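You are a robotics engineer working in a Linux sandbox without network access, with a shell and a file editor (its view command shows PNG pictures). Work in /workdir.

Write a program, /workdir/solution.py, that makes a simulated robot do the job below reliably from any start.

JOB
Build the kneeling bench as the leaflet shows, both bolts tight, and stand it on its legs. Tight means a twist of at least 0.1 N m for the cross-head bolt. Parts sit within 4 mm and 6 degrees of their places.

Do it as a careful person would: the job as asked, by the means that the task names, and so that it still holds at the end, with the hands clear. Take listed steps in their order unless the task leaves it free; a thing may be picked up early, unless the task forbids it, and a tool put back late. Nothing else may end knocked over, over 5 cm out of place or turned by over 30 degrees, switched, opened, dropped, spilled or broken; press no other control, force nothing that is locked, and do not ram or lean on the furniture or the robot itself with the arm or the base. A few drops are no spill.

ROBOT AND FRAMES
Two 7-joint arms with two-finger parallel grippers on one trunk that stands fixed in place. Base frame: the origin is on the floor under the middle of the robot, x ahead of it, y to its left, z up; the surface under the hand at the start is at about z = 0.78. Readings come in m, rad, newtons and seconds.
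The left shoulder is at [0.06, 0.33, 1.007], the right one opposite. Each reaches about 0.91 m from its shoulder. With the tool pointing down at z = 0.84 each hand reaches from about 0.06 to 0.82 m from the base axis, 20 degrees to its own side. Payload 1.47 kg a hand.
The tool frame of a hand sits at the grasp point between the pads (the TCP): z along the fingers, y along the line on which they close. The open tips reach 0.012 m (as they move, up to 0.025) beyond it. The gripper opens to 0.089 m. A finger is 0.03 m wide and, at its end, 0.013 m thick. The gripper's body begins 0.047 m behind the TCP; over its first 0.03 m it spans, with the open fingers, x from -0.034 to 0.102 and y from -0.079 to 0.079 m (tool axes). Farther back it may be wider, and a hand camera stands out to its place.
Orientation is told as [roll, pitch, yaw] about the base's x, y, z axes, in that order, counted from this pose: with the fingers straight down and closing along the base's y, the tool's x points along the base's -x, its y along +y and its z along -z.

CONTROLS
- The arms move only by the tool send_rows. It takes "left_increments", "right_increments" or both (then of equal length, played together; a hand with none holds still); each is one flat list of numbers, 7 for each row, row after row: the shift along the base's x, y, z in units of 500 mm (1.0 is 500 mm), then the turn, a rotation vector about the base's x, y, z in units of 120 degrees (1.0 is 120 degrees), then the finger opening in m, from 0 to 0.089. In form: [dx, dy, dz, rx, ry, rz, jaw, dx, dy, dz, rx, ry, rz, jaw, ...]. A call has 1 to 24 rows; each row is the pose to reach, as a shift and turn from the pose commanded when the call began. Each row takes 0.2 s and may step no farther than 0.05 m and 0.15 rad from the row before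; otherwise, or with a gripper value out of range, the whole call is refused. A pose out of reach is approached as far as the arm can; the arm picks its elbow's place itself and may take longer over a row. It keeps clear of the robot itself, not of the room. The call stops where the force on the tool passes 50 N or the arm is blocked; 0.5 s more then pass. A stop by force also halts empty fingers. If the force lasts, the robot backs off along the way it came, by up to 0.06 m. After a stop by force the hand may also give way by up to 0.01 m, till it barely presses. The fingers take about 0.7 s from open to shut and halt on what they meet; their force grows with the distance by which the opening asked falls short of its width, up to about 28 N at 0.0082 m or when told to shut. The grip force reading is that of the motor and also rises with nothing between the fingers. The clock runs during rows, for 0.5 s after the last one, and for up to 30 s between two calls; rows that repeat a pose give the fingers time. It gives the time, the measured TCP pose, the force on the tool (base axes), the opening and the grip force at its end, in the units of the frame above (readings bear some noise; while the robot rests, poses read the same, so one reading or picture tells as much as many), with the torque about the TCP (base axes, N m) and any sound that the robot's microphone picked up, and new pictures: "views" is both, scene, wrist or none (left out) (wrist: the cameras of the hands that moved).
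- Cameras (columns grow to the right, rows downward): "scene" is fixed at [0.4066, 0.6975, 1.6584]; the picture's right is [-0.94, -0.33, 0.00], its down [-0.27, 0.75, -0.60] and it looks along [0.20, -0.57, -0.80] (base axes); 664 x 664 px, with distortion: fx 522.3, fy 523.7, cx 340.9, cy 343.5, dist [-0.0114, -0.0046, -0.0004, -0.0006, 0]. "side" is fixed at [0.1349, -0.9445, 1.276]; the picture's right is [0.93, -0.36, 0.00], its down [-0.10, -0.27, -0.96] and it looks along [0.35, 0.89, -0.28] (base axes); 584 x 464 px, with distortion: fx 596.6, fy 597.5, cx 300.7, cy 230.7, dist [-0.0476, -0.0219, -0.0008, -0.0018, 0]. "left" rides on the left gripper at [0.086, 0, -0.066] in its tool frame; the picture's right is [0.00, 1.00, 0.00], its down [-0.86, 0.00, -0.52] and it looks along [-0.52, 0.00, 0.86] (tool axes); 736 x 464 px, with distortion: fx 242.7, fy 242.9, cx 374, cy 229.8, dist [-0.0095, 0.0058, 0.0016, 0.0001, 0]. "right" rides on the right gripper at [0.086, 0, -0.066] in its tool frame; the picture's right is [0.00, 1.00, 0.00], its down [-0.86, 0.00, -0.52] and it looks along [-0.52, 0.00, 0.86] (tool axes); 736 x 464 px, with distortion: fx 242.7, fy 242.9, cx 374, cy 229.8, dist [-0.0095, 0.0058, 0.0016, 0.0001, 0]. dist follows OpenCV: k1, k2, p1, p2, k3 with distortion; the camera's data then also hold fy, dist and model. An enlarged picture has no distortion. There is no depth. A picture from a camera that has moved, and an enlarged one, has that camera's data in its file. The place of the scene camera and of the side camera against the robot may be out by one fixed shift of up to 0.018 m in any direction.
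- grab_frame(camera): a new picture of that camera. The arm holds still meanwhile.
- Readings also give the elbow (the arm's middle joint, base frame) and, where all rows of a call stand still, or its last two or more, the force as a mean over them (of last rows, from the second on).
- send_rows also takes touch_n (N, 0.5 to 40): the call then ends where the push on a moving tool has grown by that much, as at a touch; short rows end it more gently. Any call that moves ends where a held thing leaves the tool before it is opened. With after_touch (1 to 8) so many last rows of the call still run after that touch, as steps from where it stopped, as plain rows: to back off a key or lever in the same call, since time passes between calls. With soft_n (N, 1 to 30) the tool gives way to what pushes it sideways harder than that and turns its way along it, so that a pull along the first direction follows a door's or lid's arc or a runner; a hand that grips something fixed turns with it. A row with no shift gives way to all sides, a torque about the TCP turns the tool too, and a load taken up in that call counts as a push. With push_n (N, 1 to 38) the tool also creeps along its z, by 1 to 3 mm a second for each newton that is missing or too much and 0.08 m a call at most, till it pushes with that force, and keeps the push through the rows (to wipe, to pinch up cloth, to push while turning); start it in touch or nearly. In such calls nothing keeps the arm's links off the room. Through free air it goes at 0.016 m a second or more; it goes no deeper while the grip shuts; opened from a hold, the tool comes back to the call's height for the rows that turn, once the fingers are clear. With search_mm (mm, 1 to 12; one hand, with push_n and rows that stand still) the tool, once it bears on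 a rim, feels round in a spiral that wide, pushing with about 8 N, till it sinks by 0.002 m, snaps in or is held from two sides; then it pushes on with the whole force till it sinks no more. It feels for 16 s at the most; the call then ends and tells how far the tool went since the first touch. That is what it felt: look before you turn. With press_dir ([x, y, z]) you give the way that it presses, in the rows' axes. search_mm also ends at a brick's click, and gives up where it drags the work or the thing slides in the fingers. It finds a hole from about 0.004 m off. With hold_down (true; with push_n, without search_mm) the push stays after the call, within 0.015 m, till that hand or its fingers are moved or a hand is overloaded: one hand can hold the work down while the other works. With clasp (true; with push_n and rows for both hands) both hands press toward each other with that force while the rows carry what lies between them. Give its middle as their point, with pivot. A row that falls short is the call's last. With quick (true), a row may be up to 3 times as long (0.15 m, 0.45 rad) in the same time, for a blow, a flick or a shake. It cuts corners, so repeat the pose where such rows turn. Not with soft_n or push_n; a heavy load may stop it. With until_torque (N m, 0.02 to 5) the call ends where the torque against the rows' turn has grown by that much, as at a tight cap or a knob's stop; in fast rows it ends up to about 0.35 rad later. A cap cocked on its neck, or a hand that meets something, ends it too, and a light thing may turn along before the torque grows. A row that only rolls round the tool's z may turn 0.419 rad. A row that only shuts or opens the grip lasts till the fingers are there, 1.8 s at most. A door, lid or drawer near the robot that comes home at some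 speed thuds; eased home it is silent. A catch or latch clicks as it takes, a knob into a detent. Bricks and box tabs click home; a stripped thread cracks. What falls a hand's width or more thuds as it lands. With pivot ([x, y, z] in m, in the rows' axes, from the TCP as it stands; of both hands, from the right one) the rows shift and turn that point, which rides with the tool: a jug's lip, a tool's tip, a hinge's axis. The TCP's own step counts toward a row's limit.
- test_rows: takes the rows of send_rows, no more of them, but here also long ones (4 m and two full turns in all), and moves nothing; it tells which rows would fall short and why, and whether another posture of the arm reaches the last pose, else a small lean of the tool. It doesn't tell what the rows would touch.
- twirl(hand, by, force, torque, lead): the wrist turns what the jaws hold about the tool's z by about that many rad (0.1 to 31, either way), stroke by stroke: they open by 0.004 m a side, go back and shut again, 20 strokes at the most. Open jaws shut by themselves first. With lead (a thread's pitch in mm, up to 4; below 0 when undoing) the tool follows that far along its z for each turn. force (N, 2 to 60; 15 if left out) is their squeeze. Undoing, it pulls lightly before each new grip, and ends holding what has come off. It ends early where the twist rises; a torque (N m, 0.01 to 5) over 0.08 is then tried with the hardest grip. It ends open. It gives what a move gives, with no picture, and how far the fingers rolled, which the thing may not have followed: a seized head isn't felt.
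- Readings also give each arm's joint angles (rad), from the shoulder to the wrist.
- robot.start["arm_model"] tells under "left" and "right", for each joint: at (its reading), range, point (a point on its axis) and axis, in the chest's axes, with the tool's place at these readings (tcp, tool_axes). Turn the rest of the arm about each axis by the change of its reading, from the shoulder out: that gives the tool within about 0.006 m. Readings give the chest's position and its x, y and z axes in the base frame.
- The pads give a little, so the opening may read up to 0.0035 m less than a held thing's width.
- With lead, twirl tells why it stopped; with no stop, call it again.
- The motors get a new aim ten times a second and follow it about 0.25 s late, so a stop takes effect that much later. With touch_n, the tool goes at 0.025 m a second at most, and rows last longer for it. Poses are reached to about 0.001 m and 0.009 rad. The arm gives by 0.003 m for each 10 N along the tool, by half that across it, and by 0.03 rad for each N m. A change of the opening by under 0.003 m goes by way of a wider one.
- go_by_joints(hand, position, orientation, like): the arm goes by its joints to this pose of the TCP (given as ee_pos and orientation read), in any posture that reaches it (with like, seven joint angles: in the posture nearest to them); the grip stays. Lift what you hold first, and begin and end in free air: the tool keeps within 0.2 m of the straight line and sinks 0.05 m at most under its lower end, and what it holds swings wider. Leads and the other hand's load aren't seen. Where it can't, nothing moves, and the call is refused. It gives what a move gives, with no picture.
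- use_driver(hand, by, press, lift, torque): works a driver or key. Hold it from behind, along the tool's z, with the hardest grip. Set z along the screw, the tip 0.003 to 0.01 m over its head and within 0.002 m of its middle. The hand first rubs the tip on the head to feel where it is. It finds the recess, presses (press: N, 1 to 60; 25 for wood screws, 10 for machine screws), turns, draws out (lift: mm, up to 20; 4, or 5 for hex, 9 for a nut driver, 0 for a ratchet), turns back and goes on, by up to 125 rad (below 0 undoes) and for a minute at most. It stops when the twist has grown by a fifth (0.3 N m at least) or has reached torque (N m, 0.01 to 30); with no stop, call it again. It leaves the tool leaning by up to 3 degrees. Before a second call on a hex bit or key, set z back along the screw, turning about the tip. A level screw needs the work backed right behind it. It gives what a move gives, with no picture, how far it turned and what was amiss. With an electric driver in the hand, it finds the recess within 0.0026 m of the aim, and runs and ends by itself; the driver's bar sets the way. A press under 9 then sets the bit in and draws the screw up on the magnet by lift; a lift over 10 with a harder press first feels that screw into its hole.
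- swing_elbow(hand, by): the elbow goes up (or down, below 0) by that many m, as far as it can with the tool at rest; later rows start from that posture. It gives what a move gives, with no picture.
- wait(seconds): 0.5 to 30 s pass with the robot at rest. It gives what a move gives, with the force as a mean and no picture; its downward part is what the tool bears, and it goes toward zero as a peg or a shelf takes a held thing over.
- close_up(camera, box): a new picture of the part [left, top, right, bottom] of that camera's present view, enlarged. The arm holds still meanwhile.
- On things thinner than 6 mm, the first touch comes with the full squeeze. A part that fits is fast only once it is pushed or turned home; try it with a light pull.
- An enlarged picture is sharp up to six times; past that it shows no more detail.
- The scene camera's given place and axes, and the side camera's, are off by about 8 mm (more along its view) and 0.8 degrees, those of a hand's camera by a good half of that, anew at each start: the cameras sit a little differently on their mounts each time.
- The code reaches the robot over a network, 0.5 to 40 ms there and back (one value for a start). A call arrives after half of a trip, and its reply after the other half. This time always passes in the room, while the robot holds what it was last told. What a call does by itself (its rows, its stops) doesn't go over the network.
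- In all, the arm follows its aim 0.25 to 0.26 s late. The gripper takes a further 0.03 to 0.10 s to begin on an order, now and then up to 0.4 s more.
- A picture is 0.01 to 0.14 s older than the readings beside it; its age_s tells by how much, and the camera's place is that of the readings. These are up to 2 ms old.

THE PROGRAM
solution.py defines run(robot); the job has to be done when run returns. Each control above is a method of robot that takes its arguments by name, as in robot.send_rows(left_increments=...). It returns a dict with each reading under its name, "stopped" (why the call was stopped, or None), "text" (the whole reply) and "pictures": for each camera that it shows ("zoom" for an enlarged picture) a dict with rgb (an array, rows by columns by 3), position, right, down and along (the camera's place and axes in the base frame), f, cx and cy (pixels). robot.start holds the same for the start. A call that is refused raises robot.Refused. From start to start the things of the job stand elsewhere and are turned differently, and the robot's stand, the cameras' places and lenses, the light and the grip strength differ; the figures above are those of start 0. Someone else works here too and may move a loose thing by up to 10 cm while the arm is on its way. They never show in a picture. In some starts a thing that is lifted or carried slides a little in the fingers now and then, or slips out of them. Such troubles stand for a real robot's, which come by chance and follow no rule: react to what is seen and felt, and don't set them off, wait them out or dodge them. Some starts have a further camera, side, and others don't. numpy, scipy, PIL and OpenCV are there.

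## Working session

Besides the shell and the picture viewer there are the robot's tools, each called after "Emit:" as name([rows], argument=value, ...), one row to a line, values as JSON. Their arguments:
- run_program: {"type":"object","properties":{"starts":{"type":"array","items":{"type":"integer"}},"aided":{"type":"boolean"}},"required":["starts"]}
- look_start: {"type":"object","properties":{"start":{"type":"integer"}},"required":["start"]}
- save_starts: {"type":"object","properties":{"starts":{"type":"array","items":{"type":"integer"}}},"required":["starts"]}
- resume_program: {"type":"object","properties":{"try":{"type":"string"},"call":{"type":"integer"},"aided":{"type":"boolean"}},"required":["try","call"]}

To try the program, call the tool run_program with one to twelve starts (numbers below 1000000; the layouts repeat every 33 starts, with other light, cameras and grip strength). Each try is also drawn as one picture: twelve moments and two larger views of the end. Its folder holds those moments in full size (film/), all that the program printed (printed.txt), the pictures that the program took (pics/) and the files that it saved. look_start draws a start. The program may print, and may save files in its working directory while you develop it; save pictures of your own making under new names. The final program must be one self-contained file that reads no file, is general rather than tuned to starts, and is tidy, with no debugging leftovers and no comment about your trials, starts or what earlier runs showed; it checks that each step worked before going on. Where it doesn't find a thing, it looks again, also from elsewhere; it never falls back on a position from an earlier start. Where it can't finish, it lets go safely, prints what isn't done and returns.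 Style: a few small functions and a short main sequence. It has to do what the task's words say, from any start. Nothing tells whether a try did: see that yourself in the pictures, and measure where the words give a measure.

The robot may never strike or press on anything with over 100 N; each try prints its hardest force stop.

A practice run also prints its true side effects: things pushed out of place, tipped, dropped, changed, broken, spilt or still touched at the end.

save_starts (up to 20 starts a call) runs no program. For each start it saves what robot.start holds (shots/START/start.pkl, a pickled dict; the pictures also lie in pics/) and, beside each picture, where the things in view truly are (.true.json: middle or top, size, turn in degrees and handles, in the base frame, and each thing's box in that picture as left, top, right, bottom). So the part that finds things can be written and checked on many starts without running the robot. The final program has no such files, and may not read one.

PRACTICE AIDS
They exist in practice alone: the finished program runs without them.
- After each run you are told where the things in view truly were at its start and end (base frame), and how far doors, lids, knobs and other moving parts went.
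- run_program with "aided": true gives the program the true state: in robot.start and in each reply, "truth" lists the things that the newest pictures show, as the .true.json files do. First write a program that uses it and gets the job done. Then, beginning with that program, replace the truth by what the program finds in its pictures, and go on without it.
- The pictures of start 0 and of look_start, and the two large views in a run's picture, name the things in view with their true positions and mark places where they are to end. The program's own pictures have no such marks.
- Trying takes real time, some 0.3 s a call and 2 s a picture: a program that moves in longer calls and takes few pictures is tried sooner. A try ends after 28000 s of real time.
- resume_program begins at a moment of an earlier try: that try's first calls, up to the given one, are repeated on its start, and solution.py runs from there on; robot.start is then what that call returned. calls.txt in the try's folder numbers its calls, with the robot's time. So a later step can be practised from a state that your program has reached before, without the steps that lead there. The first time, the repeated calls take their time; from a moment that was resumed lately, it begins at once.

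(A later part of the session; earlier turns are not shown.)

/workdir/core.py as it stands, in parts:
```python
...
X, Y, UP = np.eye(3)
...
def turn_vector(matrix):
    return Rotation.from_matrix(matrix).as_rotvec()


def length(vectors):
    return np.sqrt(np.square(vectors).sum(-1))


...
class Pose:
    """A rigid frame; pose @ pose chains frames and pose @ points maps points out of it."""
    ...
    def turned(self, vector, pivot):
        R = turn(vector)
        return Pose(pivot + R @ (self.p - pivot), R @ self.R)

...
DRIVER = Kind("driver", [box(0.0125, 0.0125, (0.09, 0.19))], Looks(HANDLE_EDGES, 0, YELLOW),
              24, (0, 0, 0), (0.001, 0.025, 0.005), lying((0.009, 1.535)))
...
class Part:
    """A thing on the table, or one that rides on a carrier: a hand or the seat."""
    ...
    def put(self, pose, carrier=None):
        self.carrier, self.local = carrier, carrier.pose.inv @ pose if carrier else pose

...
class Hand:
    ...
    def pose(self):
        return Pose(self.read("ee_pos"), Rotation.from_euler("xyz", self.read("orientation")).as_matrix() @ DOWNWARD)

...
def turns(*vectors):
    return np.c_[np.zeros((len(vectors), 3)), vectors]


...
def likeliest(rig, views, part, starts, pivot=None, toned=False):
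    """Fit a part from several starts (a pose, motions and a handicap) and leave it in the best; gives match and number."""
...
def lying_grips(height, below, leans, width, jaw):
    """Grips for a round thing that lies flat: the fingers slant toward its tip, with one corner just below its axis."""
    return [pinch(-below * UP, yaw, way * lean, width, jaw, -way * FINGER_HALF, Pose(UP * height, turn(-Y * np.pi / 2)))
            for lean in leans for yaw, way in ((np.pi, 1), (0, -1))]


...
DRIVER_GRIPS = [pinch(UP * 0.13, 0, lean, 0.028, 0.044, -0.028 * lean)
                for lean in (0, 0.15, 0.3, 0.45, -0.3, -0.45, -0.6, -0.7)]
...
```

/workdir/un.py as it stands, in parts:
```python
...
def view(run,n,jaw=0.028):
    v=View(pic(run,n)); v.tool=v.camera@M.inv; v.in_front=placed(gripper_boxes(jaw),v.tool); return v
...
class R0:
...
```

Emit:
run_program(starts=[42,44,48,41], aided=true)

```text
start 42: the program ran to its end; ended at 169 s after 172 calls; force stops 0; side effects: kb tools pz is still touched; picture: runs/058_start42/film.png
truly, at the start (base frame, m): bench seat middle [0.435, 0.109, 0.79], turned -92.0 degrees; bench leg middle [0.641, 0.19, 0.881], turned -91.0 degrees; bench leg middle [0.639, 0.12, 0.881], turned 89.0 degrees; locking bar middle [0.715, 0.422, 0.789], turned 129.0 degrees; cross-head bolt middle [0.555, 0.252, 0.799], turned 156.0 degrees; cross-head bolt middle [0.616, -0.02, 0.799], turned 49.0 degrees; electric cross screwdriver middle [0.436, 0.403, 0.939], turned 35.0 degrees; way bar (green end pushed in: it drives in; red: o middle [0.439, 0.399, 0.888], slid to 0.005 (shut -0.005, open 0.005); cross screwdriver middle [0.504, 0.451, 0.881], turned 35.0 degrees; electric cross screwdriver shaft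 middle [0.436, 0.403, 0.835], turned to 0.0 degrees (shut 0.0, open 360.0); tool block middle [0.47, 0.428, 0.815], turned 35.0 degrees; leg holder middle [0.639, 0.13, 0.795], turned -91.0 degrees
truly, at the end (base frame, m): bench seat middle [0.435, 0.109, 0.79], turned -92.0 degrees; bench leg middle [0.641, 0.19, 0.881], turned -91.0 degrees; bench leg middle [0.639, 0.12, 0.881], turned 89.0 degrees; locking bar middle [0.714, 0.422, 0.789], turned 128.0 degrees; cross-head bolt middle [0.555, 0.252, 0.799], turned 156.0 degrees; cross-head bolt middle [0.616, -0.02, 0.799], turned 49.0 degrees; cross screwdriver middle [0.504, 0.459, 0.948], turned 174.0 degrees; electric cross screwdriver middle [0.437, 0.403, 0.939], turned 34.0 degrees; way bar (green end pushed in: it drives in; red: o middle [0.439, 0.399, 0.888], slid to 0.005 (shut -0.005, open 0.005); electric cross screwdriver shaft middle [0.436, 0.403, 0.835], turned to 0.1 degrees (shut 0.0, open 360.0); tool block middle [0.471, 0.427, 0.815], turned 34.0 degrees; left prop table drawer middle [0.672, 0.288, 0.663], slid to 0.0 (shut 0.0, open 0.705); leg holder middle [0.639, 0.13, 0.795], turned -91.0 degrees
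truly, parts that move: way bar (green end pushed in: it drives in; red: o slides from -5 (shut) to 5 (open) mm: 5 at the start, 5 to 5 on the way, 5 at the end; electric cross screwdriver shaft turns from 0 (shut) to 360 (open) degrees: 0 at the start, 0 to 0.1 on the way, 0.1 at the end; left prop table drawer slides from 0 (shut) to 705 (open) mm: 0 at the start, 0 to 0 on the way, 0 at the end
#3 locate driver moved 85.7 err [0.6 1.2 0.4] yaw -168.7/101.0 tilt 87.9/88 q [0.59, 0.54] max 0.6
| flat lean 1.27 at 0.157 jaw 0.0315 #7 bit driver moved 13.4 err [ -0.7 -10.8   3.2] yaw -95.6/174.0 tilt 5.1/0 q [0.0, 0.0] max 0.53
p 0:-2>-2 p 2:-2>-2 p 2:-2>-2 p 2:-2>-2 p 2:-2>-2 #8 held driver moved 5.6 err [ -1.3 -10.8  -3.3] yaw -96.2/174.0 tilt 0.3/5 q [0.5, 0.57] max 0.57
#9 bit driver moved 7.0 err [  0.1 -12.6   1.6] yaw -96.4/174.0 tilt 0.6/5 q [0.46, 0.0] max 0.46
s 0:-0>-0 s 3:0>0 #10 held driver moved 3.9 err [ -1.3 -11.3  -3.4] yaw -95.8/174.0 tilt 0.5/6 q [0.48, 0.54] max 0.5
#11 bit driver moved 5.4 err [ -0.5 -10.7   0.7] yaw -95.9/174.0 tilt 0.1/6 q [0.43, 0.0] max 0.43
c 0:-0>0 c 3:-0>-0 FAIL Abort() ['experiment']
sim 169 real 304

start 44: the program ran to its end; ended at 180 s after 165 calls; force stops 0; side effects: kb tools pz is still touched; picture: runs/058_start44/film.png
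truly, at the start (base frame, m): bench seat middle [0.375, 0.165, 0.79], turned -94.0 degrees; bench leg middle [0.607, 0.24, 0.881], turned -67.0 degrees; bench leg middle [0.635, 0.175, 0.881], turned 113.0 degrees; locking bar middle [0.572, 0.435, 0.789], turned 2.0 degrees; cross-head bolt middle [0.492, 0.118, 0.799], turned -91.0 degrees; cross-head bolt middle [0.627, 0.342, 0.799], turned 37.0 degrees; electric cross screwdriver middle [0.341, 0.514, 0.939], turned 2.0 degrees; way bar (green end pushed in: it drives in; red: o middle [0.341, 0.51, 0.888], slid to 0.005 (shut -0.005, open 0.005); cross screwdriver middle [0.424, 0.519, 0.881], turned 2.0 degrees; electric cross screwdriver shaft middle [0.341, 0.515, 0.835], turned to 0.0 degrees (shut 0.0, open 360.0); tool block middle [0.383, 0.517, 0.815], turned 2.0 degrees; leg holder middle [0.631, 0.184, 0.795], turned -67.0 degrees; flaxseed eye pillow middle [0.576, -0.275, 0.792]; rolled green yoga mat middle [0.825, -0.038, 0.841]
truly, at the end (base frame, m): bench seat middle [0.375, 0.165, 0.79], turned -94.0 degrees; bench leg middle [0.607, 0.24, 0.881], turned -67.0 degrees; bench leg middle [0.635, 0.175, 0.881], turned 113.0 degrees; locking bar middle [0.572, 0.435, 0.789], turned 2.0 degrees; cross-head bolt middle [0.492, 0.118, 0.799], turned -91.0 degrees; cross screwdriver middle [0.425, 0.519, 0.948], turned 120.0 degrees; electric cross screwdriver middle [0.342, 0.514, 0.939], turned 2.0 degrees; way bar (green end pushed in: it drives in; red: o middle [0.342, 0.51, 0.888], slid to 0.005 (shut -0.005, open 0.005); electric cross screwdriver shaft middle [0.341, 0.515, 0.835], turned to 0.0 degrees (shut 0.0, open 360.0); tool block middle [0.383, 0.517, 0.815], turned 2.0 degrees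; left prop table drawer middle [0.622, 0.388, 0.663], slid to 0.0 (shut 0.0, open 0.705)
truly, parts that move: way bar (green end pushed in: it drives in; red: o slides from -5 (shut) to 5 (open) mm: 5 at the start, 5 to 5 on the way, 5 at the end; electric cross screwdriver shaft turns from 0 (shut) to 360 (open) degrees: 0 at the start, 0 to 0 on the way, 0 at the end; left prop table drawer slides from 0 (shut) to 705 (open) mm: 0 at the start, 0 to 0 on the way, 0 at the end
#3 locate driver moved 122.8 err [ 0.4  2.4 -1.6] yaw 147.5/66.0 tilt 87.9/85 q [0.58, 0.54] max 0
| flat lean 0.57 at 0.177 jaw 0.0316 p 0:8>45 p 2:8>45 p 2:8>44 p 2:7>45 p 2:8>45 s 0:8>18 s 3:7>15 c 0:8>22 c 3:7>20 FAIL Abort() ['experiment']
sim 180 real 324

start 48: the program ran to its end; ended at 182 s after 169 calls; force stops 0; side effects: kb tools pz is still touched; picture: runs/058_start48/film.png
truly, at the start (base frame, m): bench seat middle [0.327, 0.023, 0.79], turned -84.0 degrees; bench leg middle [0.547, 0.189, 0.881], turned -96.0 degrees; bench leg middle [0.54, 0.119, 0.881], turned 84.0 degrees; locking bar middle [0.554, 0.279, 0.789], turned 0.0 degrees; cross-head bolt middle [0.597, -0.029, 0.799], turned 71.0 degrees; cross-head bolt middle [0.622, 0.328, 0.799], turned 121.0 degrees; electric cross screwdriver middle [0.372, 0.378, 0.939], turned 34.0 degrees; way bar (green end pushed in: it drives in; red: o middle [0.375, 0.374, 0.888], slid to 0.005 (shut -0.005, open 0.005); cross screwdriver middle [0.441, 0.426, 0.881], turned 34.0 degrees; electric cross screwdriver shaft middle [0.372, 0.378, 0.835], turned to 0.0 degrees (shut 0.0, open 360.0); tool block middle [0.407, 0.402, 0.815], turned 34.0 degrees; leg holder middle [0.541, 0.129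, 0.795], turned -96.0 degrees; flaxseed eye pillow middle [0.526, -0.425, 0.792]; rolled green yoga mat middle [0.775, -0.189, 0.841]; left prop table drawer middle [0.572, 0.238, 0.663], slid to 0.0 (shut 0.0, open 0.705)
truly, at the end (base frame, m): bench seat middle [0.327, 0.023, 0.79], turned -84.0 degrees; bench leg middle [0.547, 0.189, 0.881], turned -96.0 degrees; bench leg middle [0.54, 0.119, 0.881], turned 84.0 degrees; locking bar middle [0.554, 0.279, 0.789], turned 0.0 degrees; cross-head bolt middle [0.597, -0.029, 0.799], turned 71.0 degrees; cross-head bolt middle [0.622, 0.328, 0.799], turned 121.0 degrees; cross screwdriver middle [0.441, 0.424, 0.949], turned 93.0 degrees; electric cross screwdriver middle [0.373, 0.378, 0.939], turned 34.0 degrees; way bar (green end pushed in: it drives in; red: o middle [0.375, 0.374, 0.888], slid to 0.005 (shut -0.005, open 0.005); electric cross screwdriver shaft middle [0.372, 0.378, 0.835], turned to 0.0 degrees (shut 0.0, open 360.0); tool block middle [0.407, 0.402, 0.815], turned 34.0 degrees; leg holder middle [0.541, 0.129, 0.795], turned -96.0 degrees; left prop table drawer middle [0.572, 0.238, 0.663], slid to 0.0 (shut 0.0, open 0.705); flaxseed eye pillow middle [0.526, -0.425, 0.792]
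truly, parts that move: way bar (green end pushed in: it drives in; red: o slides from -5 (shut) to 5 (open) mm: 5 at the start, 5 to 5 on the way, 5 at the end; electric cross screwdriver shaft turns from 0 (shut) to 360 (open) degrees: 0 at the start, -0.1 to 0 on the way, 0 at the end; left prop table drawer slides from 0 (shut) to 705 (open) mm: 0 at the start, 0 to 0 on the way, 0 at the end
#3 locate driver moved 84.8 err [-1.1 -0.5  0.4] yaw 65.3/160.0 tilt 87.9/87 q [0.64, 0.62] max 0.
| flat lean 1.27 at 0.156 jaw 0.0314 p 0:8>45 p 2:6>10 p 2:0>0 p 2:8>10 p 2:8>45 s 0:7>10 s 3:6>10 c 0:7>10 c 3:5>10 FAIL Abort() ['experiment']
sim 182 real 322

start 41: the program ran to its end; ended at 213 s after 184 calls; force stops 0; side effects: kb tools pz is still touched; picture: runs/058_start41/film.png
truly, at the start (base frame, m): bench seat middle [0.339, 0.015, 0.79], turned -87.0 degrees; bench leg middle [0.539, 0.069, 0.881], turned -90.0 degrees; bench leg middle [0.539, -0.001, 0.881], turned 90.0 degrees; locking bar middle [0.549, 0.302, 0.789], turned 0.0 degrees; cross-head bolt middle [0.524, 0.221, 0.799], turned -69.0 degrees; cross-head bolt middle [0.648, 0.176, 0.799], turned -46.0 degrees; electric cross screwdriver middle [0.337, 0.408, 0.939], turned -14.0 degrees; cross screwdriver middle [0.418, 0.388, 0.881], turned -14.0 degrees; way bar (green end pushed in: it drives in; red: o middle [0.336, 0.403, 0.888], slid to 0.005 (shut -0.005, open 0.005); electric cross screwdriver shaft middle [0.337, 0.409, 0.835], turned to 0.0 degrees (shut 0.0, open 360.0); leg holder middle [0.539, 0.009, 0.795], turned -90.0 degrees; tool block middle [0.379, 0.398, 0.815], turned -14.0 degrees
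truly, at the end (base frame, m): bench seat middle [0.339, 0.015, 0.79], turned -87.0 degrees; bench leg middle [0.539, 0.069, 0.881], turned -90.0 degrees; bench leg middle [0.539, -0.001, 0.881], turned 90.0 degrees; locking bar middle [0.549, 0.302, 0.789], turned 0.0 degrees; cross-head bolt middle [0.524, 0.221, 0.799], turned -69.0 degrees; cross-head bolt middle [0.648, 0.176, 0.799], turned -46.0 degrees; cross screwdriver middle [0.419, 0.389, 0.949], turned -29.0 degrees; electric cross screwdriver middle [0.338, 0.408, 0.939], turned -14.0 degrees; way bar (green end pushed in: it drives in; red: o middle [0.336, 0.403, 0.888], slid to 0.005 (shut -0.005, open 0.005); electric cross screwdriver shaft middle [0.338, 0.409, 0.835], turned to -0.1 degrees (shut 0.0, open 360.0); tool block middle [0.379, 0.398, 0.815], turned -14.0 degrees; flaxseed eye pillow middle [0.526, -0.425, 0.792]
truly, parts that move: way bar (green end pushed in: it drives in; red: o slides from -5 (shut) to 5 (open) mm: 5 at the start, 5 to 5 on the way, 5 at the end; electric cross screwdriver shaft turns from 0 (shut) to 360 (open) degrees: 0 at the start, -0.1 to 0 on the way, -0.1 at the end
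Trouble with experiment: the left arm stopped: stopped in row 11 (left hand): the held thing left the tool; the commanded pose is 
#3 locate driver moved 95.9 err [ 0.2 -0.6  0.4] yaw 98.9/4.0 tilt 87.9/87 q [0.27, 0.36] max 0.66
| flat lean 0.57 at 0.177 jaw 0.0317 p 0:8>44 p 2:7>45 p 2:7>45 p 2:7>46 p 2:5>6 s 0:7>17 s 3:8>16 c 0:7>22 c 3:7>21 FAIL Abort() ['experiment']
sim 213 real 346
```

```bash
cd /workdir; sed -n '/^def sight_held/,$p' src/f_sight.py; grep -E "TRIAL|SEEN|#[0-9]" runs/058_start42/log.txt | cut -c1-250; grep -E "TRIAL|SEEN|#[0-9]" runs/058_start48/log.txt | cut -c1-250
```

```text
def sight_held_bolt(hand):
    """See how far the pads have squeezed the held bolt's head inward, and whether the bolt hangs to one side."""
    rig, bolt, before, tool = hand.rig, hand.held, hand.held.pose, hand.pose
    views = [hand.look(), hand.look([bolt.lead, before.p - 0.025 * tool.z], 0.015)]
    play = shifts(tool.y * 0.0006, tool.z * 0.001)
    starts = [(before, play[:1], 0)] + [(before + -slide * tool.z, play, 0.05) for slide in np.arange(-0.006, 0.025, 0.003)]
    straight, _ = likeliest(rig, views, bolt, starts, toned=True)
    askew = np.r_[turns(cross(tool.y, before.z) * 0.04), play[:1]]
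    motion, match, _ = fit(rig, views, [bolt], askew, bolt.pose.p, toned=True)
    swing, slide = turn_vector(motion.R) * (match > straight + 0.04), (bolt.pose.p - before.p) @ tool.z
    bolt.put(before.turned(swing, before.p) + slide * tool.z, hand)


def sight_held(hand):
    """See whether the held part has slid down or turned between the pads."""
    part, tool = hand.held, hand.pose
    if part.kind is BOLT:
        return sight_held_bolt(hand)
    views = [hand.look(), hand.look(part.pose @ [part.kind.lead, np.multiply(part.kind.lead, (1, -1, 1))], 0.04)]
    (across, down, pitch), before, pads, up = part.kind.slip, part.pose, tool @ (0.012 * UP), way_up(tool)
    play = np.r_[shifts(tool.y * 0.002), turns(tool.x * 0.015, tool.z * 0.015)]
    step = min(pitch, 0.007 / length(part.lead - pads))
    slips = np.r_[shifts(up * down, cross(tool.y, up) * across), turns(tool.y * step), play / 3]
    doubt = 0.09 if part.kind is LEG else 0.02  # a leg shows little of its pitch
    starts = [(before, play, 0), (before, np.r_[slips[:1], play / 2], 0.03)]
    starts += [(before.turned(tool.y * k * step, pads), slips, doubt) for k in range(-int(pitch / step), int(pitch / step) + 1)]
    match, slid = likeliest(hand.rig, views, part, starts, pads)
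    motion = part.pose @ before.inv if slid else Pose()
    shift, swing = motion @ pads - pads, turn_vector(motion.R) @ tool.y
    part.put(before.turned(tool.y * swing, pads) + (shift - (shift @ tool.y) * tool.y), hand)
    if match < 0.38:
        part.lost = True
        raise Trouble(f"the {part.kind.name} has turned in the fingers")


def seat_stays(hand):
    """Whether the seat still looks best where it is thought to be."""
    rig, views = hand.rig, [hand.look()]
    here, near = (fit(rig, views, [rig.seat] + rig.fitted(LEG), level_motions(reach, 5 * reach), rig.seat.middle)[1]
                  for reach in (0.001, 0.012))
    return here > max(near - 0.04, SURE - 0.05)


def sight_seat(hand, views):
    """Check the seat's place by its outline and, where they show, by its inserts."""
    rig, seat = hand.rig, hand.rig.seat
    motion, match, _ = fit(rig, views, [seat] + rig.fitted(LEG), level_motions(0.01, 0.05), seat.middle, 10)
    if match < SURE:
        return locate(rig, seat, views)
    seat.put(motion @ seat.pose)
    seen = see_inserts(hand, 0.005)
    if len(seen) == 2:
        seat.put(flat(at_height((seen[0][2] + seen[1][2]) / 2, SEAT_TOP), heading(seen[1][2] - seen[0][2])))
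    elif seen:
        seat.put(seat.pose + (seen[0][2] - seat.pose @ seen[0][1]))


def inspect(hand, kind=None):
    """Look the work over from above: where the seat is, and whether the parts of a kind sit as they should."""
    rig, seat = hand.rig, hand.rig.seat
    for _ in range(3):
        before = seat.pose
        tool = tool_down(before @ [0.02 * hand.sign, 0.03, 0.27], heading(-before.y), 0.25)
        travel(hand, hand.drawn_in(Pose(tool.p + UP * 0.07, hand.pose.R) if keeps_its_turn(hand) else tool))
        views = [hand.look(), hand.look(before @ (INSERTS + UP * 0.03), 0.03)]
        sight_seat(hand, views)
        if seat.pose.near(before, 0.012):
            break
    for part in rig.fitted(kind):
        if not find_in_bench(rig, views, part, 0.04, SURE + 0.05 * (kind is LEG)):
            locate(rig, part, views)


def sight_handle(hand):
    """With the held driver's tip known, see its slant: the round handle may have rolled across the pads."""
    driver, before, across = hand.held, hand.held.pose, hand.pose.y
    starts = [(before.turned(across * pitch, before.p), turns(across * 0.02), abs(pitch) / 2) for pitch in (0, 0.04, -0.04, 0.08, -0.08)]
    if likeliest(hand.rig, [hand.look()], driver, starts, before.p, toned=True)[0] < 0.35:
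        driver.put(before, hand)


def sight_tip(hand, target):
    """Find the held driver's shiny tip against three different grounds; gives the pictures of a target taken on the way."""
    rig, driver, tool, views, of_target = hand.rig, hand.held, hand.pose, [], []
    for side in (-0.038, 0.038, 0):
        hand.move(hand.drawn_in(tool + (side * tool.y - 0.012 * at_height(tool.x, 0)), 0.002))
        views.append(hand.look(driver.pose @ [0.02 * UP, -0.01 * UP], 0.03))
        of_target.append(hand.look(target, 0.035))
    riding = [copy.copy(views[-1]) for _ in views]
    for rider, view in zip(riding, views):
        rider.colours = view.colours
    shaft, swings = rig.one(SHAFT), turns(tool.y * 0.05, tool.x * 0.02)
    starts = [(driver.pose.turned(tool.y * pitch, hand.pose.p), swings, abs(pitch)) for pitch in (0, 0.08, -0.08)]
    if likeliest(rig, riding, shaft, starts, hand.pose.p)[0] > SURE:
        driver.put(shaft.pose, hand)
    sight_handle(hand)
    shaft.put(driver.pose, driver)
    return of_target
 17  25.1 #1 sight driver moved 2.2 err [-0.1  2.   0. ] yaw 23.9/35.0 tilt 0.0/1 q [0.54] max 0.54 
 26  35.9 #2 held driver moved 0.0 err [ 0.8  0.2 -0.1] yaw 23.9/34.0 tilt 0.0/1 q [0.63, 0.63] max 0.64 
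 37  51.3 #3 locate driver moved 85.7 err [0.6 1.2 0.4] yaw -168.7/101.0 tilt 87.9/88 q [0.59, 0.54] max 0.63 
 41  62.4 #4 sight driver moved 0.5 err [0.5 0.7 0.4] yaw -168.7/101.0 tilt 87.9/88 q [0.56] max 0.56 
 50  72.0 #5 held driver moved 0.0 err [-0.1 -0.2  0.3] yaw -172.9/101.0 tilt 87.7/88 q [0.55, 0.55] max 0.56 
 57  83.2 #6 held driver moved 0.0 err [0.1 0.2 0. ] yaw -96.2/174.0 tilt 0.1/0 q [0.52, 0.53] max 0.54 
 71  92.0 #7 bit driver moved 13.4 err [ -0.7 -10.8   3.2] yaw -95.6/174.0 tilt 5.1/0 q [0.0, 0.0] max 0.53 
 71  92.0 SEEN None
 78  98.8 TRIAL push off [-0. -0.  0.] err [ -1.7 -11.1   2.1] yaw -96.0/174.0 tilt 0.4/5 | True -1.8 [ 0.   -0.03  0.  ] | -1.8 [-0.02  0.05 -0.01] aside [-0.4 -0.7] err [ -1.1 -11.    1.8] yaw -96.0/174.0 tilt 0.4/5
 86 104.2 TRIAL push off [-0.2 -2.   0. ] err [ -1.1 -11.2   2.3] yaw -95.6/174.0 tilt 0.3/6 | True -1.7 [0.01 0.03 0.  ] | -1.7 [ 0.01 -0.05  0.  ] aside [-0.5 -0.7] err [ -1.1 -11.4   1.7] yaw -95.7/174.0 tilt 0.3/6
 93 108.9 TRIAL push off [ 0.2  2.  -0. ] err [ -0.7 -11.2   2.1] yaw -96.2/174.0 tilt 0.4/5 | True -2.0 [ 0.02  0.02 -0.03] | -2.0 [ 0.   -0.05  0.03] aside [0.1 0.2] err [ -0.8 -11.4   1.9] yaw -96.2/174.0 tilt 0.4/5
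100 113.5 TRIAL push off [ 2.  -0.2  0. ] err [ -0.6 -11.2   2.4] yaw -96.1/174.0 tilt 0.4/6 | True -1.6 [-0.01  0.02  0.  ] | -1.6 [-0.02  0.01 -0.01] aside [0.1 0.1] err [ -1.3 -11.9   1.6] yaw -96.2/174.0 tilt 0.3/6
108 118.8 TRIAL push off [-2.   0.2 -0. ] err [ -1.4 -11.7   2. ] yaw -96.2/174.0 tilt 0.3/5 | True -1.8 [ 0.02 -0.03  0.01] | -1.8 [ 0.05 -0.01 -0.01] aside [-0.2 -0.2] err [ -1.2 -11.9   1.8] yaw -96.2/174.0 tilt 0.3/5
112 120.4 #8 held driver moved 5.6 err [ -1.3 -10.8  -3.3] yaw -96.2/174.0 tilt 0.3/5 q [0.5, 0.57] max 0.57 
126 129.0 #9 bit driver moved 7.0 err [  0.1 -12.6   1.6] yaw -96.4/174.0 tilt 0.6/5 q [0.46, 0.0] max 0.46 
126 129.0 SEEN None
132 135.9 TRIAL soft off [-0. -0.  0.] err [ -0.7 -12.4   0.6] yaw -95.9/174.0 tilt 0.3/6 | True -0.3 [ 0.02 -0.01 -0.02] | -0.3 [0.01 0.03 0.03] aside [ 0.  -0.3] err [ -0.8 -12.3   0.3] yaw -95.9/174.0 tilt 0.3/6
140 142.4 TRIAL soft off [-0.3 -3.   0. ] err [ -1.8 -12.4   0.5] yaw -95.9/174.0 tilt 0.2/6 | True 0.1 [ 0.02  0.01 -0.02] | 0.1 [0.04 0.01 0.03] aside [-0.2  0.9] err [ -1.  -12.4   0.9] yaw -95.9/174.0 tilt 0.2/6
144 143.9 #10 held driver moved 3.9 err [ -1.3 -11.3  -3.4] yaw -95.8/174.0 tilt 0.5/6 q [0.48, 0.54] max 0.54 
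158 152.7 #11 bit driver moved 5.4 err [ -0.5 -10.7   0.7] yaw -95.9/174.0 tilt 0.1/6 q [0.43, 0.0] max 0.43 
158 152.7 SEEN None
165 161.7 TRIAL circle off [-0. -0.  0.] err [ -1.6 -10.8   0.2] yaw -95.9/174.0 tilt 0.1/6 | True -0.0 [ 0.   -0.05 -0.02] | 0.0 [-0.01  0.07 -0.03] aside [-2.3 -0.8] err [ -1.  -10.9  -0. ] yaw -96.0/174.0 tilt 0.3/6
171 168.0 TRIAL circle off [-0.3 -3.   0. ] err [ -1.5 -10.3  -0.1] yaw -96.1/174.0 tilt 0.1/6 | True -0.1 [ 0.03 -0.01  0.01] | -0.1 [-0.01  0.08 -0.02] aside [-1.1  0.2] err [ -1.1 -10.9   0.1] yaw -96.0/174.0 tilt 0.3/6
 17  27.0 #1 sight driver moved 1.3 err [-0.3  0.4  0. ] yaw 33.0/34.0 tilt 0.0/1 q [0.53] max 0.53 
 24  36.7 #2 held driver moved 1.7 err [-0.9  0.1 -1.2] yaw 32.9/34.0 tilt 0.3/1 q [0.58, 0.61] max 0.62 
 36  55.1 #3 locate driver moved 84.8 err [-1.1 -0.5  0.4] yaw 65.3/160.0 tilt 87.9/87 q [0.64, 0.62] max 0.64 
 40  66.6 #4 sight driver moved 1.3 err [-0.2  0.4  0.4] yaw 64.8/160.0 tilt 87.9/87 q [0.55] max 0.55 
 48  75.3 #5 held driver moved 1.8 err [-0.1  1.6  1.6] yaw 61.5/160.0 tilt 87.2/87 q [0.57, 0.61] max 0.62 
 55  87.1 #6 held driver moved 0.6 err [-0.5  1.2  2.2] yaw -57.2/93.0 tilt 0.2/0 q [0.61, 0.63] max 0.66 
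 69  95.7 #7 bit driver moved 3.2 err [-0.1  0.2 -0.3] yaw -58.2/93.0 tilt 0.1/0 q [0.61, 0.0] max 0.61 
 69  95.7 SEEN None
 75 103.1 TRIAL push off [ 0. -0.  0.] err [-0.4 -0.5 -0. ] yaw -56.6/95.0 tilt 0.1/0 | False 7.7 [ 0.03 -0.03  0.05] | 45.1 [ 0.1  -0.08  0.05] aside [0.1 1. ] err [-0.9  0.1 -0.1] yaw -56.5/95.0 tilt 0.2/0
 82 109.7 TRIAL push off [ 1.1 -1.7  0. ] err [-0.8  0.  -0.2] yaw -57.1/94.0 tilt 0.1/0 | True 6.3 [ 0.03 -0.05  0.  ] | 10.0 [ 0.03 -0.03  0.03] aside [ 0.7 -0.2] err [ 0.2 -0.8 -0. ] yaw -57.1/94.0 tilt 0.1/1
 90 115.5 TRIAL push off [-1.1  1.7 -0. ] err [-0.3 -1.2  0.4] yaw -57.2/94.0 tilt 0.3/1 | True 0.0 [ 0.    0.   -0.02] | 0.0 [0.04 0.02 0.02] aside [-1.2  0.5] err [-0.2 -1.1 -0. ] yaw -57.2/94.0 tilt 0.3/1
 97 120.8 TRIAL push off [-1.7 -1.1 -0. ] err [-0.4 -0.6 -0.3] yaw -57.2/94.0 tilt 0.4/1 | False 8.3 [ 0.09 -0.23  0.05] | 10.0 [ 0.1  -0.15  0.03] aside [ 2.6 -0. ] err [ 0.5 -1.1  0. ] yaw -57.0/94.0 tilt 0.4/1
104 127.5 TRIAL push off [1.7 1.1 0. ] err [ 0.3 -0.6 -0.1] yaw -57.0/94.0 tilt 0.1/1 | False 8.1 [-0.07 -0.07  0.03] | 44.9 [-0.17 -0.15 -0.03] aside [ 0.2 -1.2] err [-0.4 -1.3  0.1] yaw -57.1/94.0 tilt 0.6/1
108 130.2 #8 held driver moved 3.1 err [-0.7  0.4  3.3] yaw -57.0/94.0 tilt 0.1/1 q [0.57, 0.61] max 0.66 
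122 138.9 #9 bit driver moved 4.3 err [0.1 0.1 0.3] yaw -55.9/95.0 tilt 0.5/0 q [0.62, 0.0] max 0.63 
122 138.9 SEEN None
128 146.1 TRIAL soft off [ 0. -0.  0.] err [-0.1  0.2 -0.3] yaw -57.0/94.0 tilt 0.4/0 | False 6.6 [ 0.05 -0.07  0.  ] | 10.2 [-0.03 -0.07  0.  ] aside [0.1 0.5] err [-0.3  0.6 -0.2] yaw -56.9/94.0 tilt 0.2/0
136 153.2 TRIAL soft off [ 1.6 -2.5  0. ] err [-0.4 -0.2 -0.8] yaw -57.0/94.0 tilt 0.3/0 | False 5.9 [0.12 0.04 0.01] | 10.4 [0.17 0.02 0.02] aside [-1.3  2.4] err [-0.7 -0.  -0.4] yaw -56.9/94.0 tilt 0.7/1
140 154.9 #10 held driver moved 2.2 err [-1.1  0.4  1.9] yaw -57.0/94.0 tilt 0.5/1 q [0.57, 0.6] max 0.66 
154 163.7 #11 bit driver moved 4.3 err [0.2 0.5 0.2] yaw -56.4/94.0 tilt 0.5/0 q [0.63, 0.0] max 0.63 
154 163.7 SEEN None
161 172.8 TRIAL circle off [ 0. -0.  0.] err [-0.8  0.9  0.3] yaw -56.6/93.0 tilt 0.2/0 | False 6.7 [ 0.2  -0.33  0.05] | 10.2 [ 0.14 -0.22  0.03] aside [0.1 1.3] err [ 0.   0.2 -0.2] yaw -57.2/93.0 tilt 0.3/0
168 180.6 TRIAL circle off [ 1.6 -2.5  0. ] err [-0.4  1.   0.5] yaw -57.1/93.0 tilt 0.2/0 | True 5.1 [-0.01 -0.02  0.01] | 10.2 [0.08 0.   0.  ] aside [ 0.8 -0.1] err [ 0.5 -0.6 -0.2] yaw -57.0/93.0 tilt 0.2/1
```

```bash
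cd /workdir; grep -hE "#[0-9]+ bit" runs/05[678]_*/log.txt | cut -c1-150; cat un.py; sed -n '/^def likeliest/,/^def /p' src/*.py
```

```text
 42  42.0 #4 bit driver moved 12.1 err [0.7 0.2 0.3] yaw -13.3/-13.0 tilt 1.0/0 q [0.59, 0.59] max 0.59 
 43  44.2 #4 bit driver moved 12.0 err [ 1.3  0.  -0.1] yaw 23.9/35.0 tilt 0.5/1 q [0.67, 0.67] max 0.67 
 43  42.5 #4 bit driver moved 13.6 err [-1.5 -0.3  0.5] yaw 15.5/3.0 tilt 1.6/1 q [0.7, 0.7] max 0.7 
 43  46.7 #4 bit driver moved 10.3 err [ 0.1 -0.1 -0.1] yaw 33.0/34.0 tilt 0.7/1 q [0.64, 0.64] max 0.64 
 85 121.7 #9 bit driver moved 7.7 err [ 1.1 -1.5  0.2] yaw 121.9/-28.0 tilt 1.6/1 q [0.61, 0.24] max 0.62 
138 169.2 #11 bit driver moved 9.7 err [ 0.8 -0.8  0.3] yaw 121.5/-29.0 tilt 0.3/1 q [0.61, 0.61] max 0.61 
170 195.3 #13 bit driver moved 9.6 err [ 0.1 -1.2 -0.3] yaw 121.7/-28.0 tilt 0.6/1 q [0.61, 0.27] max 0.61 
 71  92.0 #7 bit driver moved 13.4 err [ -0.7 -10.8   3.2] yaw -95.6/174.0 tilt 5.1/0 q [0.0, 0.0] max 0.53 
126 129.0 #9 bit driver moved 7.0 err [  0.1 -12.6   1.6] yaw -96.4/174.0 tilt 0.6/5 q [0.46, 0.0] max 0.46 
158 152.7 #11 bit driver moved 5.4 err [ -0.5 -10.7   0.7] yaw -95.9/174.0 tilt 0.1/6 q [0.43, 0.0] max 0.43 
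 69  90.0 #7 bit driver moved 10.5 err [ 0.6 -0.3 -0.3] yaw 150.4/120.0 tilt 2.6/3 q [0.61, 0.24] max 0.61 
120 138.5 #9 bit driver moved 10.6 err [ 0.2 -0.3  0.1] yaw 150.4/120.0 tilt 0.1/0 q [0.59, 0.25] max 0.59 
152 163.5 #11 bit driver moved 10.1 err [0.1 0.2 0.6] yaw 150.3/120.0 tilt 0.2/0 q [0.57, 0.28] max 0.57 
 69  95.7 #7 bit driver moved 3.2 err [-0.1  0.2 -0.3] yaw -58.2/93.0 tilt 0.1/0 q [0.61, 0.0] max 0.61 
122 138.9 #9 bit driver moved 4.3 err [0.1 0.1 0.3] yaw -55.9/95.0 tilt 0.5/0 q [0.62, 0.0] max 0.63 
154 163.7 #11 bit driver moved 4.3 err [0.2 0.5 0.2] yaw -56.4/94.0 tilt 0.5/0 q [0.63, 0.0] max 0.63 
import json,glob,cv2,numpy as np,types
from core import *
def pic(run,n):
    f=sorted(glob.glob(f'/workdir/runs/{run}/pics/{n:03d}_*.png'))[0]
    j=json.load(open(f[:-3]+'json')); j['rgb']=cv2.imread(f)[...,::-1].copy(); j['position']=np.array(j['position']); return j
M=Pose(MOUNT,np.array([[0,1,0],[-0.857,0,-0.515],[-0.515,0,0.857]]).T)
M=Pose(MOUNT,Rotation.from_matrix(M.R).as_matrix())
def view(run,n,jaw=0.028):
    v=View(pic(run,n)); v.tool=v.camera@M.inv; v.in_front=placed(gripper_boxes(jaw),v.tool); return v
def draw(v,part,col=(0,255,0),im=None,s=1):
    im=cv2.resize(v.rgb[...,::-1],None,fx=s,fy=s) if im is None else im
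    r=silhouette(v,part,Pose(),np.zeros((0,4,3)))
    for p in v.pixels(r[0]): cv2.circle(im,tuple(int((x+.5)*s) for x in p),1,col,-1)
    return im
class R0:
    def __init__(s,parts): s.parts=parts
    boxes=Rig.boxes; all=Rig.all; one=Rig.one; fitted=Rig.fitted
def likeliest(rig, views, part, starts, pivot=None, toned=False):
    """Fit a part from several starts (a pose, motions and a handicap) and leave it in the best; gives match and number."""
    fits = []
    for number, (pose, motions, handicap) in enumerate(starts):
        part.put(pose, part.carrier)
        centre = part.middle if pivot is None else pivot
        motion, match, count = fit(rig, views, with_riders(rig, part), motions, centre, toned=toned)
        fits.append(((match - handicap - BY_CHANCE) * np.sqrt(count), match, number, motion @ pose))
    _, match, number, pose = max(fits, key=first)
    part.put(pose, part.carrier)
    return match, number


def both_ways(part, pose):
```

```bash
cd /workdir; ls runs/054_start21/pics | grep -E "^(44[0-9]|45[0-9]|69[0-9]|77[0-9])_.*png" | tr '\n' ' '; cat > t_x.py <<'E'
from un import *
import core
np.set_printoptions(precision=4,suppress=True)
for n in (448,453,691,696,773):
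    v=view('054_start21',n); tool=v.tool
    lean=np.arccos(-tool.z[2]); print(n,'lean',round(lean,3),v.f, (tool.R.T@-UP).round(3))
    out=[]
    for sgn in (0,1,-1):
        d=Part(DRIVER,Pose()); g=DRIVER_GRIPS[0]
        d.put((tool@g.pose.inv).turned(tool.y*0.06*sgn,tool.p))
        rig=R0([d]); hand=types.SimpleNamespace(held=d,pose=tool,rig=rig,look=lambda:v)
        before=d.pose
        across=tool.y
        starts=[(before.turned(across * pitch, before.p), turns(across * 0.02), abs(pitch) / 2) for pitch in (0, 0.04, -0.04, 0.08, -0.08)]
        q=likeliest(rig,[v],d,starts,before.p,toned=True)
        print('   assumed pitch',sgn*.06,'q',np.round(q,2),'-> pitch',(turn_vector(d.pose.R@(tool@g.pose.inv).R.T)@tool.y).round(3),'tip',(tool.inv@d.pose.p).round(4),'axis at pads',(tool.inv@(d.pose@(UP*.145))).round(4))
E
OMP_NUM_THREADS=1 python t_x.py
```

```text
448_left.png 449_zoom.png 453_left.png 454_left.png 455_zoom.png 691_left.png 692_zoom.png 696_left.png 697_zoom.png 773_left.png 774_zoom.png 448 lean 0.006 [242.7 242.9] [0.001 0.006 1.   ]
   assumed pitch 0.0 q [0.4 0. ] -> pitch 0.015 tip [0.     0.     0.1545] axis at pads [-0.0022  0.      0.0095]
   assumed pitch 0.06 q [0.42 0.  ] -> pitch 0.108 tip [0.0093 0.     0.1542] axis at pads [-0.0063  0.      0.0101]
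   assumed pitch -0.06 q [0.41 0.  ] -> pitch -0.085 tip [-0.0093  0.      0.1542] axis at pads [0.003  0.     0.0097]
453 lean 0.006 [242.7 242.9] [-0.006  0.003  1.   ]
   assumed pitch 0.0 q [0.38 0.  ] -> pitch 0.009 tip [0.     0.     0.1545] axis at pads [-0.0013  0.      0.0095]
   assumed pitch 0.06 q [0.4 0. ] -> pitch 0.1 tip [0.0093 0.     0.1542] axis at pads [-0.0052  0.      0.0099]
   assumed pitch -0.06 q [0.41 0.  ] -> pitch -0.096 tip [-0.0093 -0.      0.1542] axis at pads [0.0046 0.     0.0099]
691 lean 0.047 [242.7 242.9] [-0.047  0.001  0.999]
   assumed pitch 0.0 q [0.45 3.  ] -> pitch 0.132 tip [ 0.     -0.      0.1545] axis at pads [-0.0191 -0.      0.0108]
   assumed pitch 0.06 q [0.28 0.  ] -> pitch 0.112 tip [ 0.0093 -0.      0.1542] axis at pads [-0.0069 -0.      0.0101]
   assumed pitch -0.06 q [0.45 1.  ] -> pitch 0.032 tip [-0.0093 -0.      0.1542] axis at pads [-0.0139 -0.      0.0093]
696 lean 0.056 [242.7 242.9] [-0.056 -0.001  0.998]
   assumed pitch 0.0 q [0.34 3.  ] -> pitch 0.132 tip [-0.      0.      0.1545] axis at pads [-0.0191  0.      0.0108]
   assumed pitch 0.06 q [0.24 0.  ] -> pitch 0.112 tip [ 0.0093 -0.      0.1542] axis at pads [-0.0069 -0.      0.0101]
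   assumed pitch -0.06 q [0.39 3.  ] -> pitch 0.06 tip [-0.0093  0.      0.1542] axis at pads [-0.018   0.      0.0095]
773 lean 0.041 [242.7 242.9] [-0.041  0.001  0.999]
   assumed pitch 0.0 q [0.31 3.  ] -> pitch 0.132 tip [0.     0.     0.1545] axis at pads [-0.0191  0.      0.0108]
   assumed pitch 0.06 q [0.22 0.  ] -> pitch 0.112 tip [ 0.0093 -0.      0.1542] axis at pads [-0.0069 -0.      0.0101]
   assumed pitch -0.06 q [0.4 3. ] -> pitch 0.065 tip [-0.0093  0.      0.1542] axis at pads [-0.0187  0.      0.0095]
```

```bash
cd /workdir; sed -n '/^def locate/,/^def sight_held_bolt/p' src/f_sight.py; sed -n '/^def travel/,$p' src/d_plan.py; cat t_all.py; python - <<'E'
from core import *
for g in DRIVER_GRIPS+[g for h in (.13,.165) for g in lying_grips(h,.009,(1.,.8,.6,.3),.03,.04)]:
    pad=g.pose@(0.009*UP); print(round(float(np.arccos(-g.pose.z[2])),2), pad.round(4), round(float(length(g.pose.p)),4), end=' | ')
E
```

```text
def locate(rig, part, views=()):
    """Find a part that has left its place, however it has come to rest nearby."""
    part.lost, area = True, flat(part.middle, heading(rig.front.x))
    views = [*views, *(view for side in (0.07, -0.07) for view in look_down(rig, area @ (side * X)))]
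    if not (part.kind.nests and find_in_bench(rig, views, part, 0.1, SURE + 0.08)):
        find(rig, views, part, area, 0.2, search_fallen)
        part.put(part.pose, rig.seat if belongs(rig, part) else None)
    part.lost = False


def sight(hand, part):
    """Check the place of a part from above its grip."""
    views = [hand.look(), hand.look(corners_of(part.boxes), 0.02)]
    spin = 0 if part.kind.turns > 4 and part.pose.z[2] > 0.9 else min(0.2, 0.014 / part.size)
    if refit(hand.rig, views, part, level_motions(0.012, spin), 10) < SURE:
        locate(hand.rig, part, views)


def sight_held_bolt(hand):
def travel(hand, goal):
    park(hand.other)
    fly(hand, goal)
import fake,sys,io,contextlib
from multiprocessing import Pool
def one(n):
    s=io.StringIO()
    with contextlib.redirect_stdout(s): fake.dry(n,verbose=2)
    return s.getvalue().strip()
with Pool(2) as P:
    for l in P.imap(one,range(20)): print(l.replace(' | ',' ').replace('ln','')[:330],flush=True)
0.0 [0.     0.     0.1455] 0.1545 | 0.15 [ 0.0018 -0.      0.1477] 0.1566 | 0.3 [ 0.0034 -0.      0.1495] 0.1581 | 0.45 [ 0.0046 -0.      0.1509] 0.159 | 0.3 [-0.0034  0.      0.1495] 0.1581 | 0.45 [-0.0046  0.      0.1509] 0.159 | 0.6 [-0.0051  0.      0.1518] 0.1593 | 0.7 [-0.005   0.      0.1522] 0.159 | 0.57 [-0.0128 -0.      0.1344] 0.1431 | 0.57 [-0.0128 -0.      0.1344] 0.1431 | 0.77 [-0.0133  0.      0.13  ] 0.1378 | 0.77 [-0.0133  0.      0.13  ] 0.1378 | 0.97 [-0.0128  0.      0.1255] 0.1322 | 0.97 [-0.0128  0.      0.1255] 0.1322 | 1.27 [-0.0105  0.      0.1193] 0.1234 | 1.27 [-0.0105  0.      0.1193] 0.1234 | 0.57 [-0.0128 -0.      0.1694] 0.1779 | 0.57 [-0.0128 -0.      0.1694] 0.1779 | 0.77 [-0.0133  0.      0.165 ] 0.1725 | 0.77 [-0.0133  0.      0.165 ] 0.1725 | 0.97 [-0.0128  0.      0.1605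] 0.1669 | 0.97 [-0.0128  0.      0.1605] 0.1669 | 1.27 [-0.0105  0.      0.1543] 0.1581 | 1.27 [-0.0105  0.      0.1543] 0.1581 | 
```

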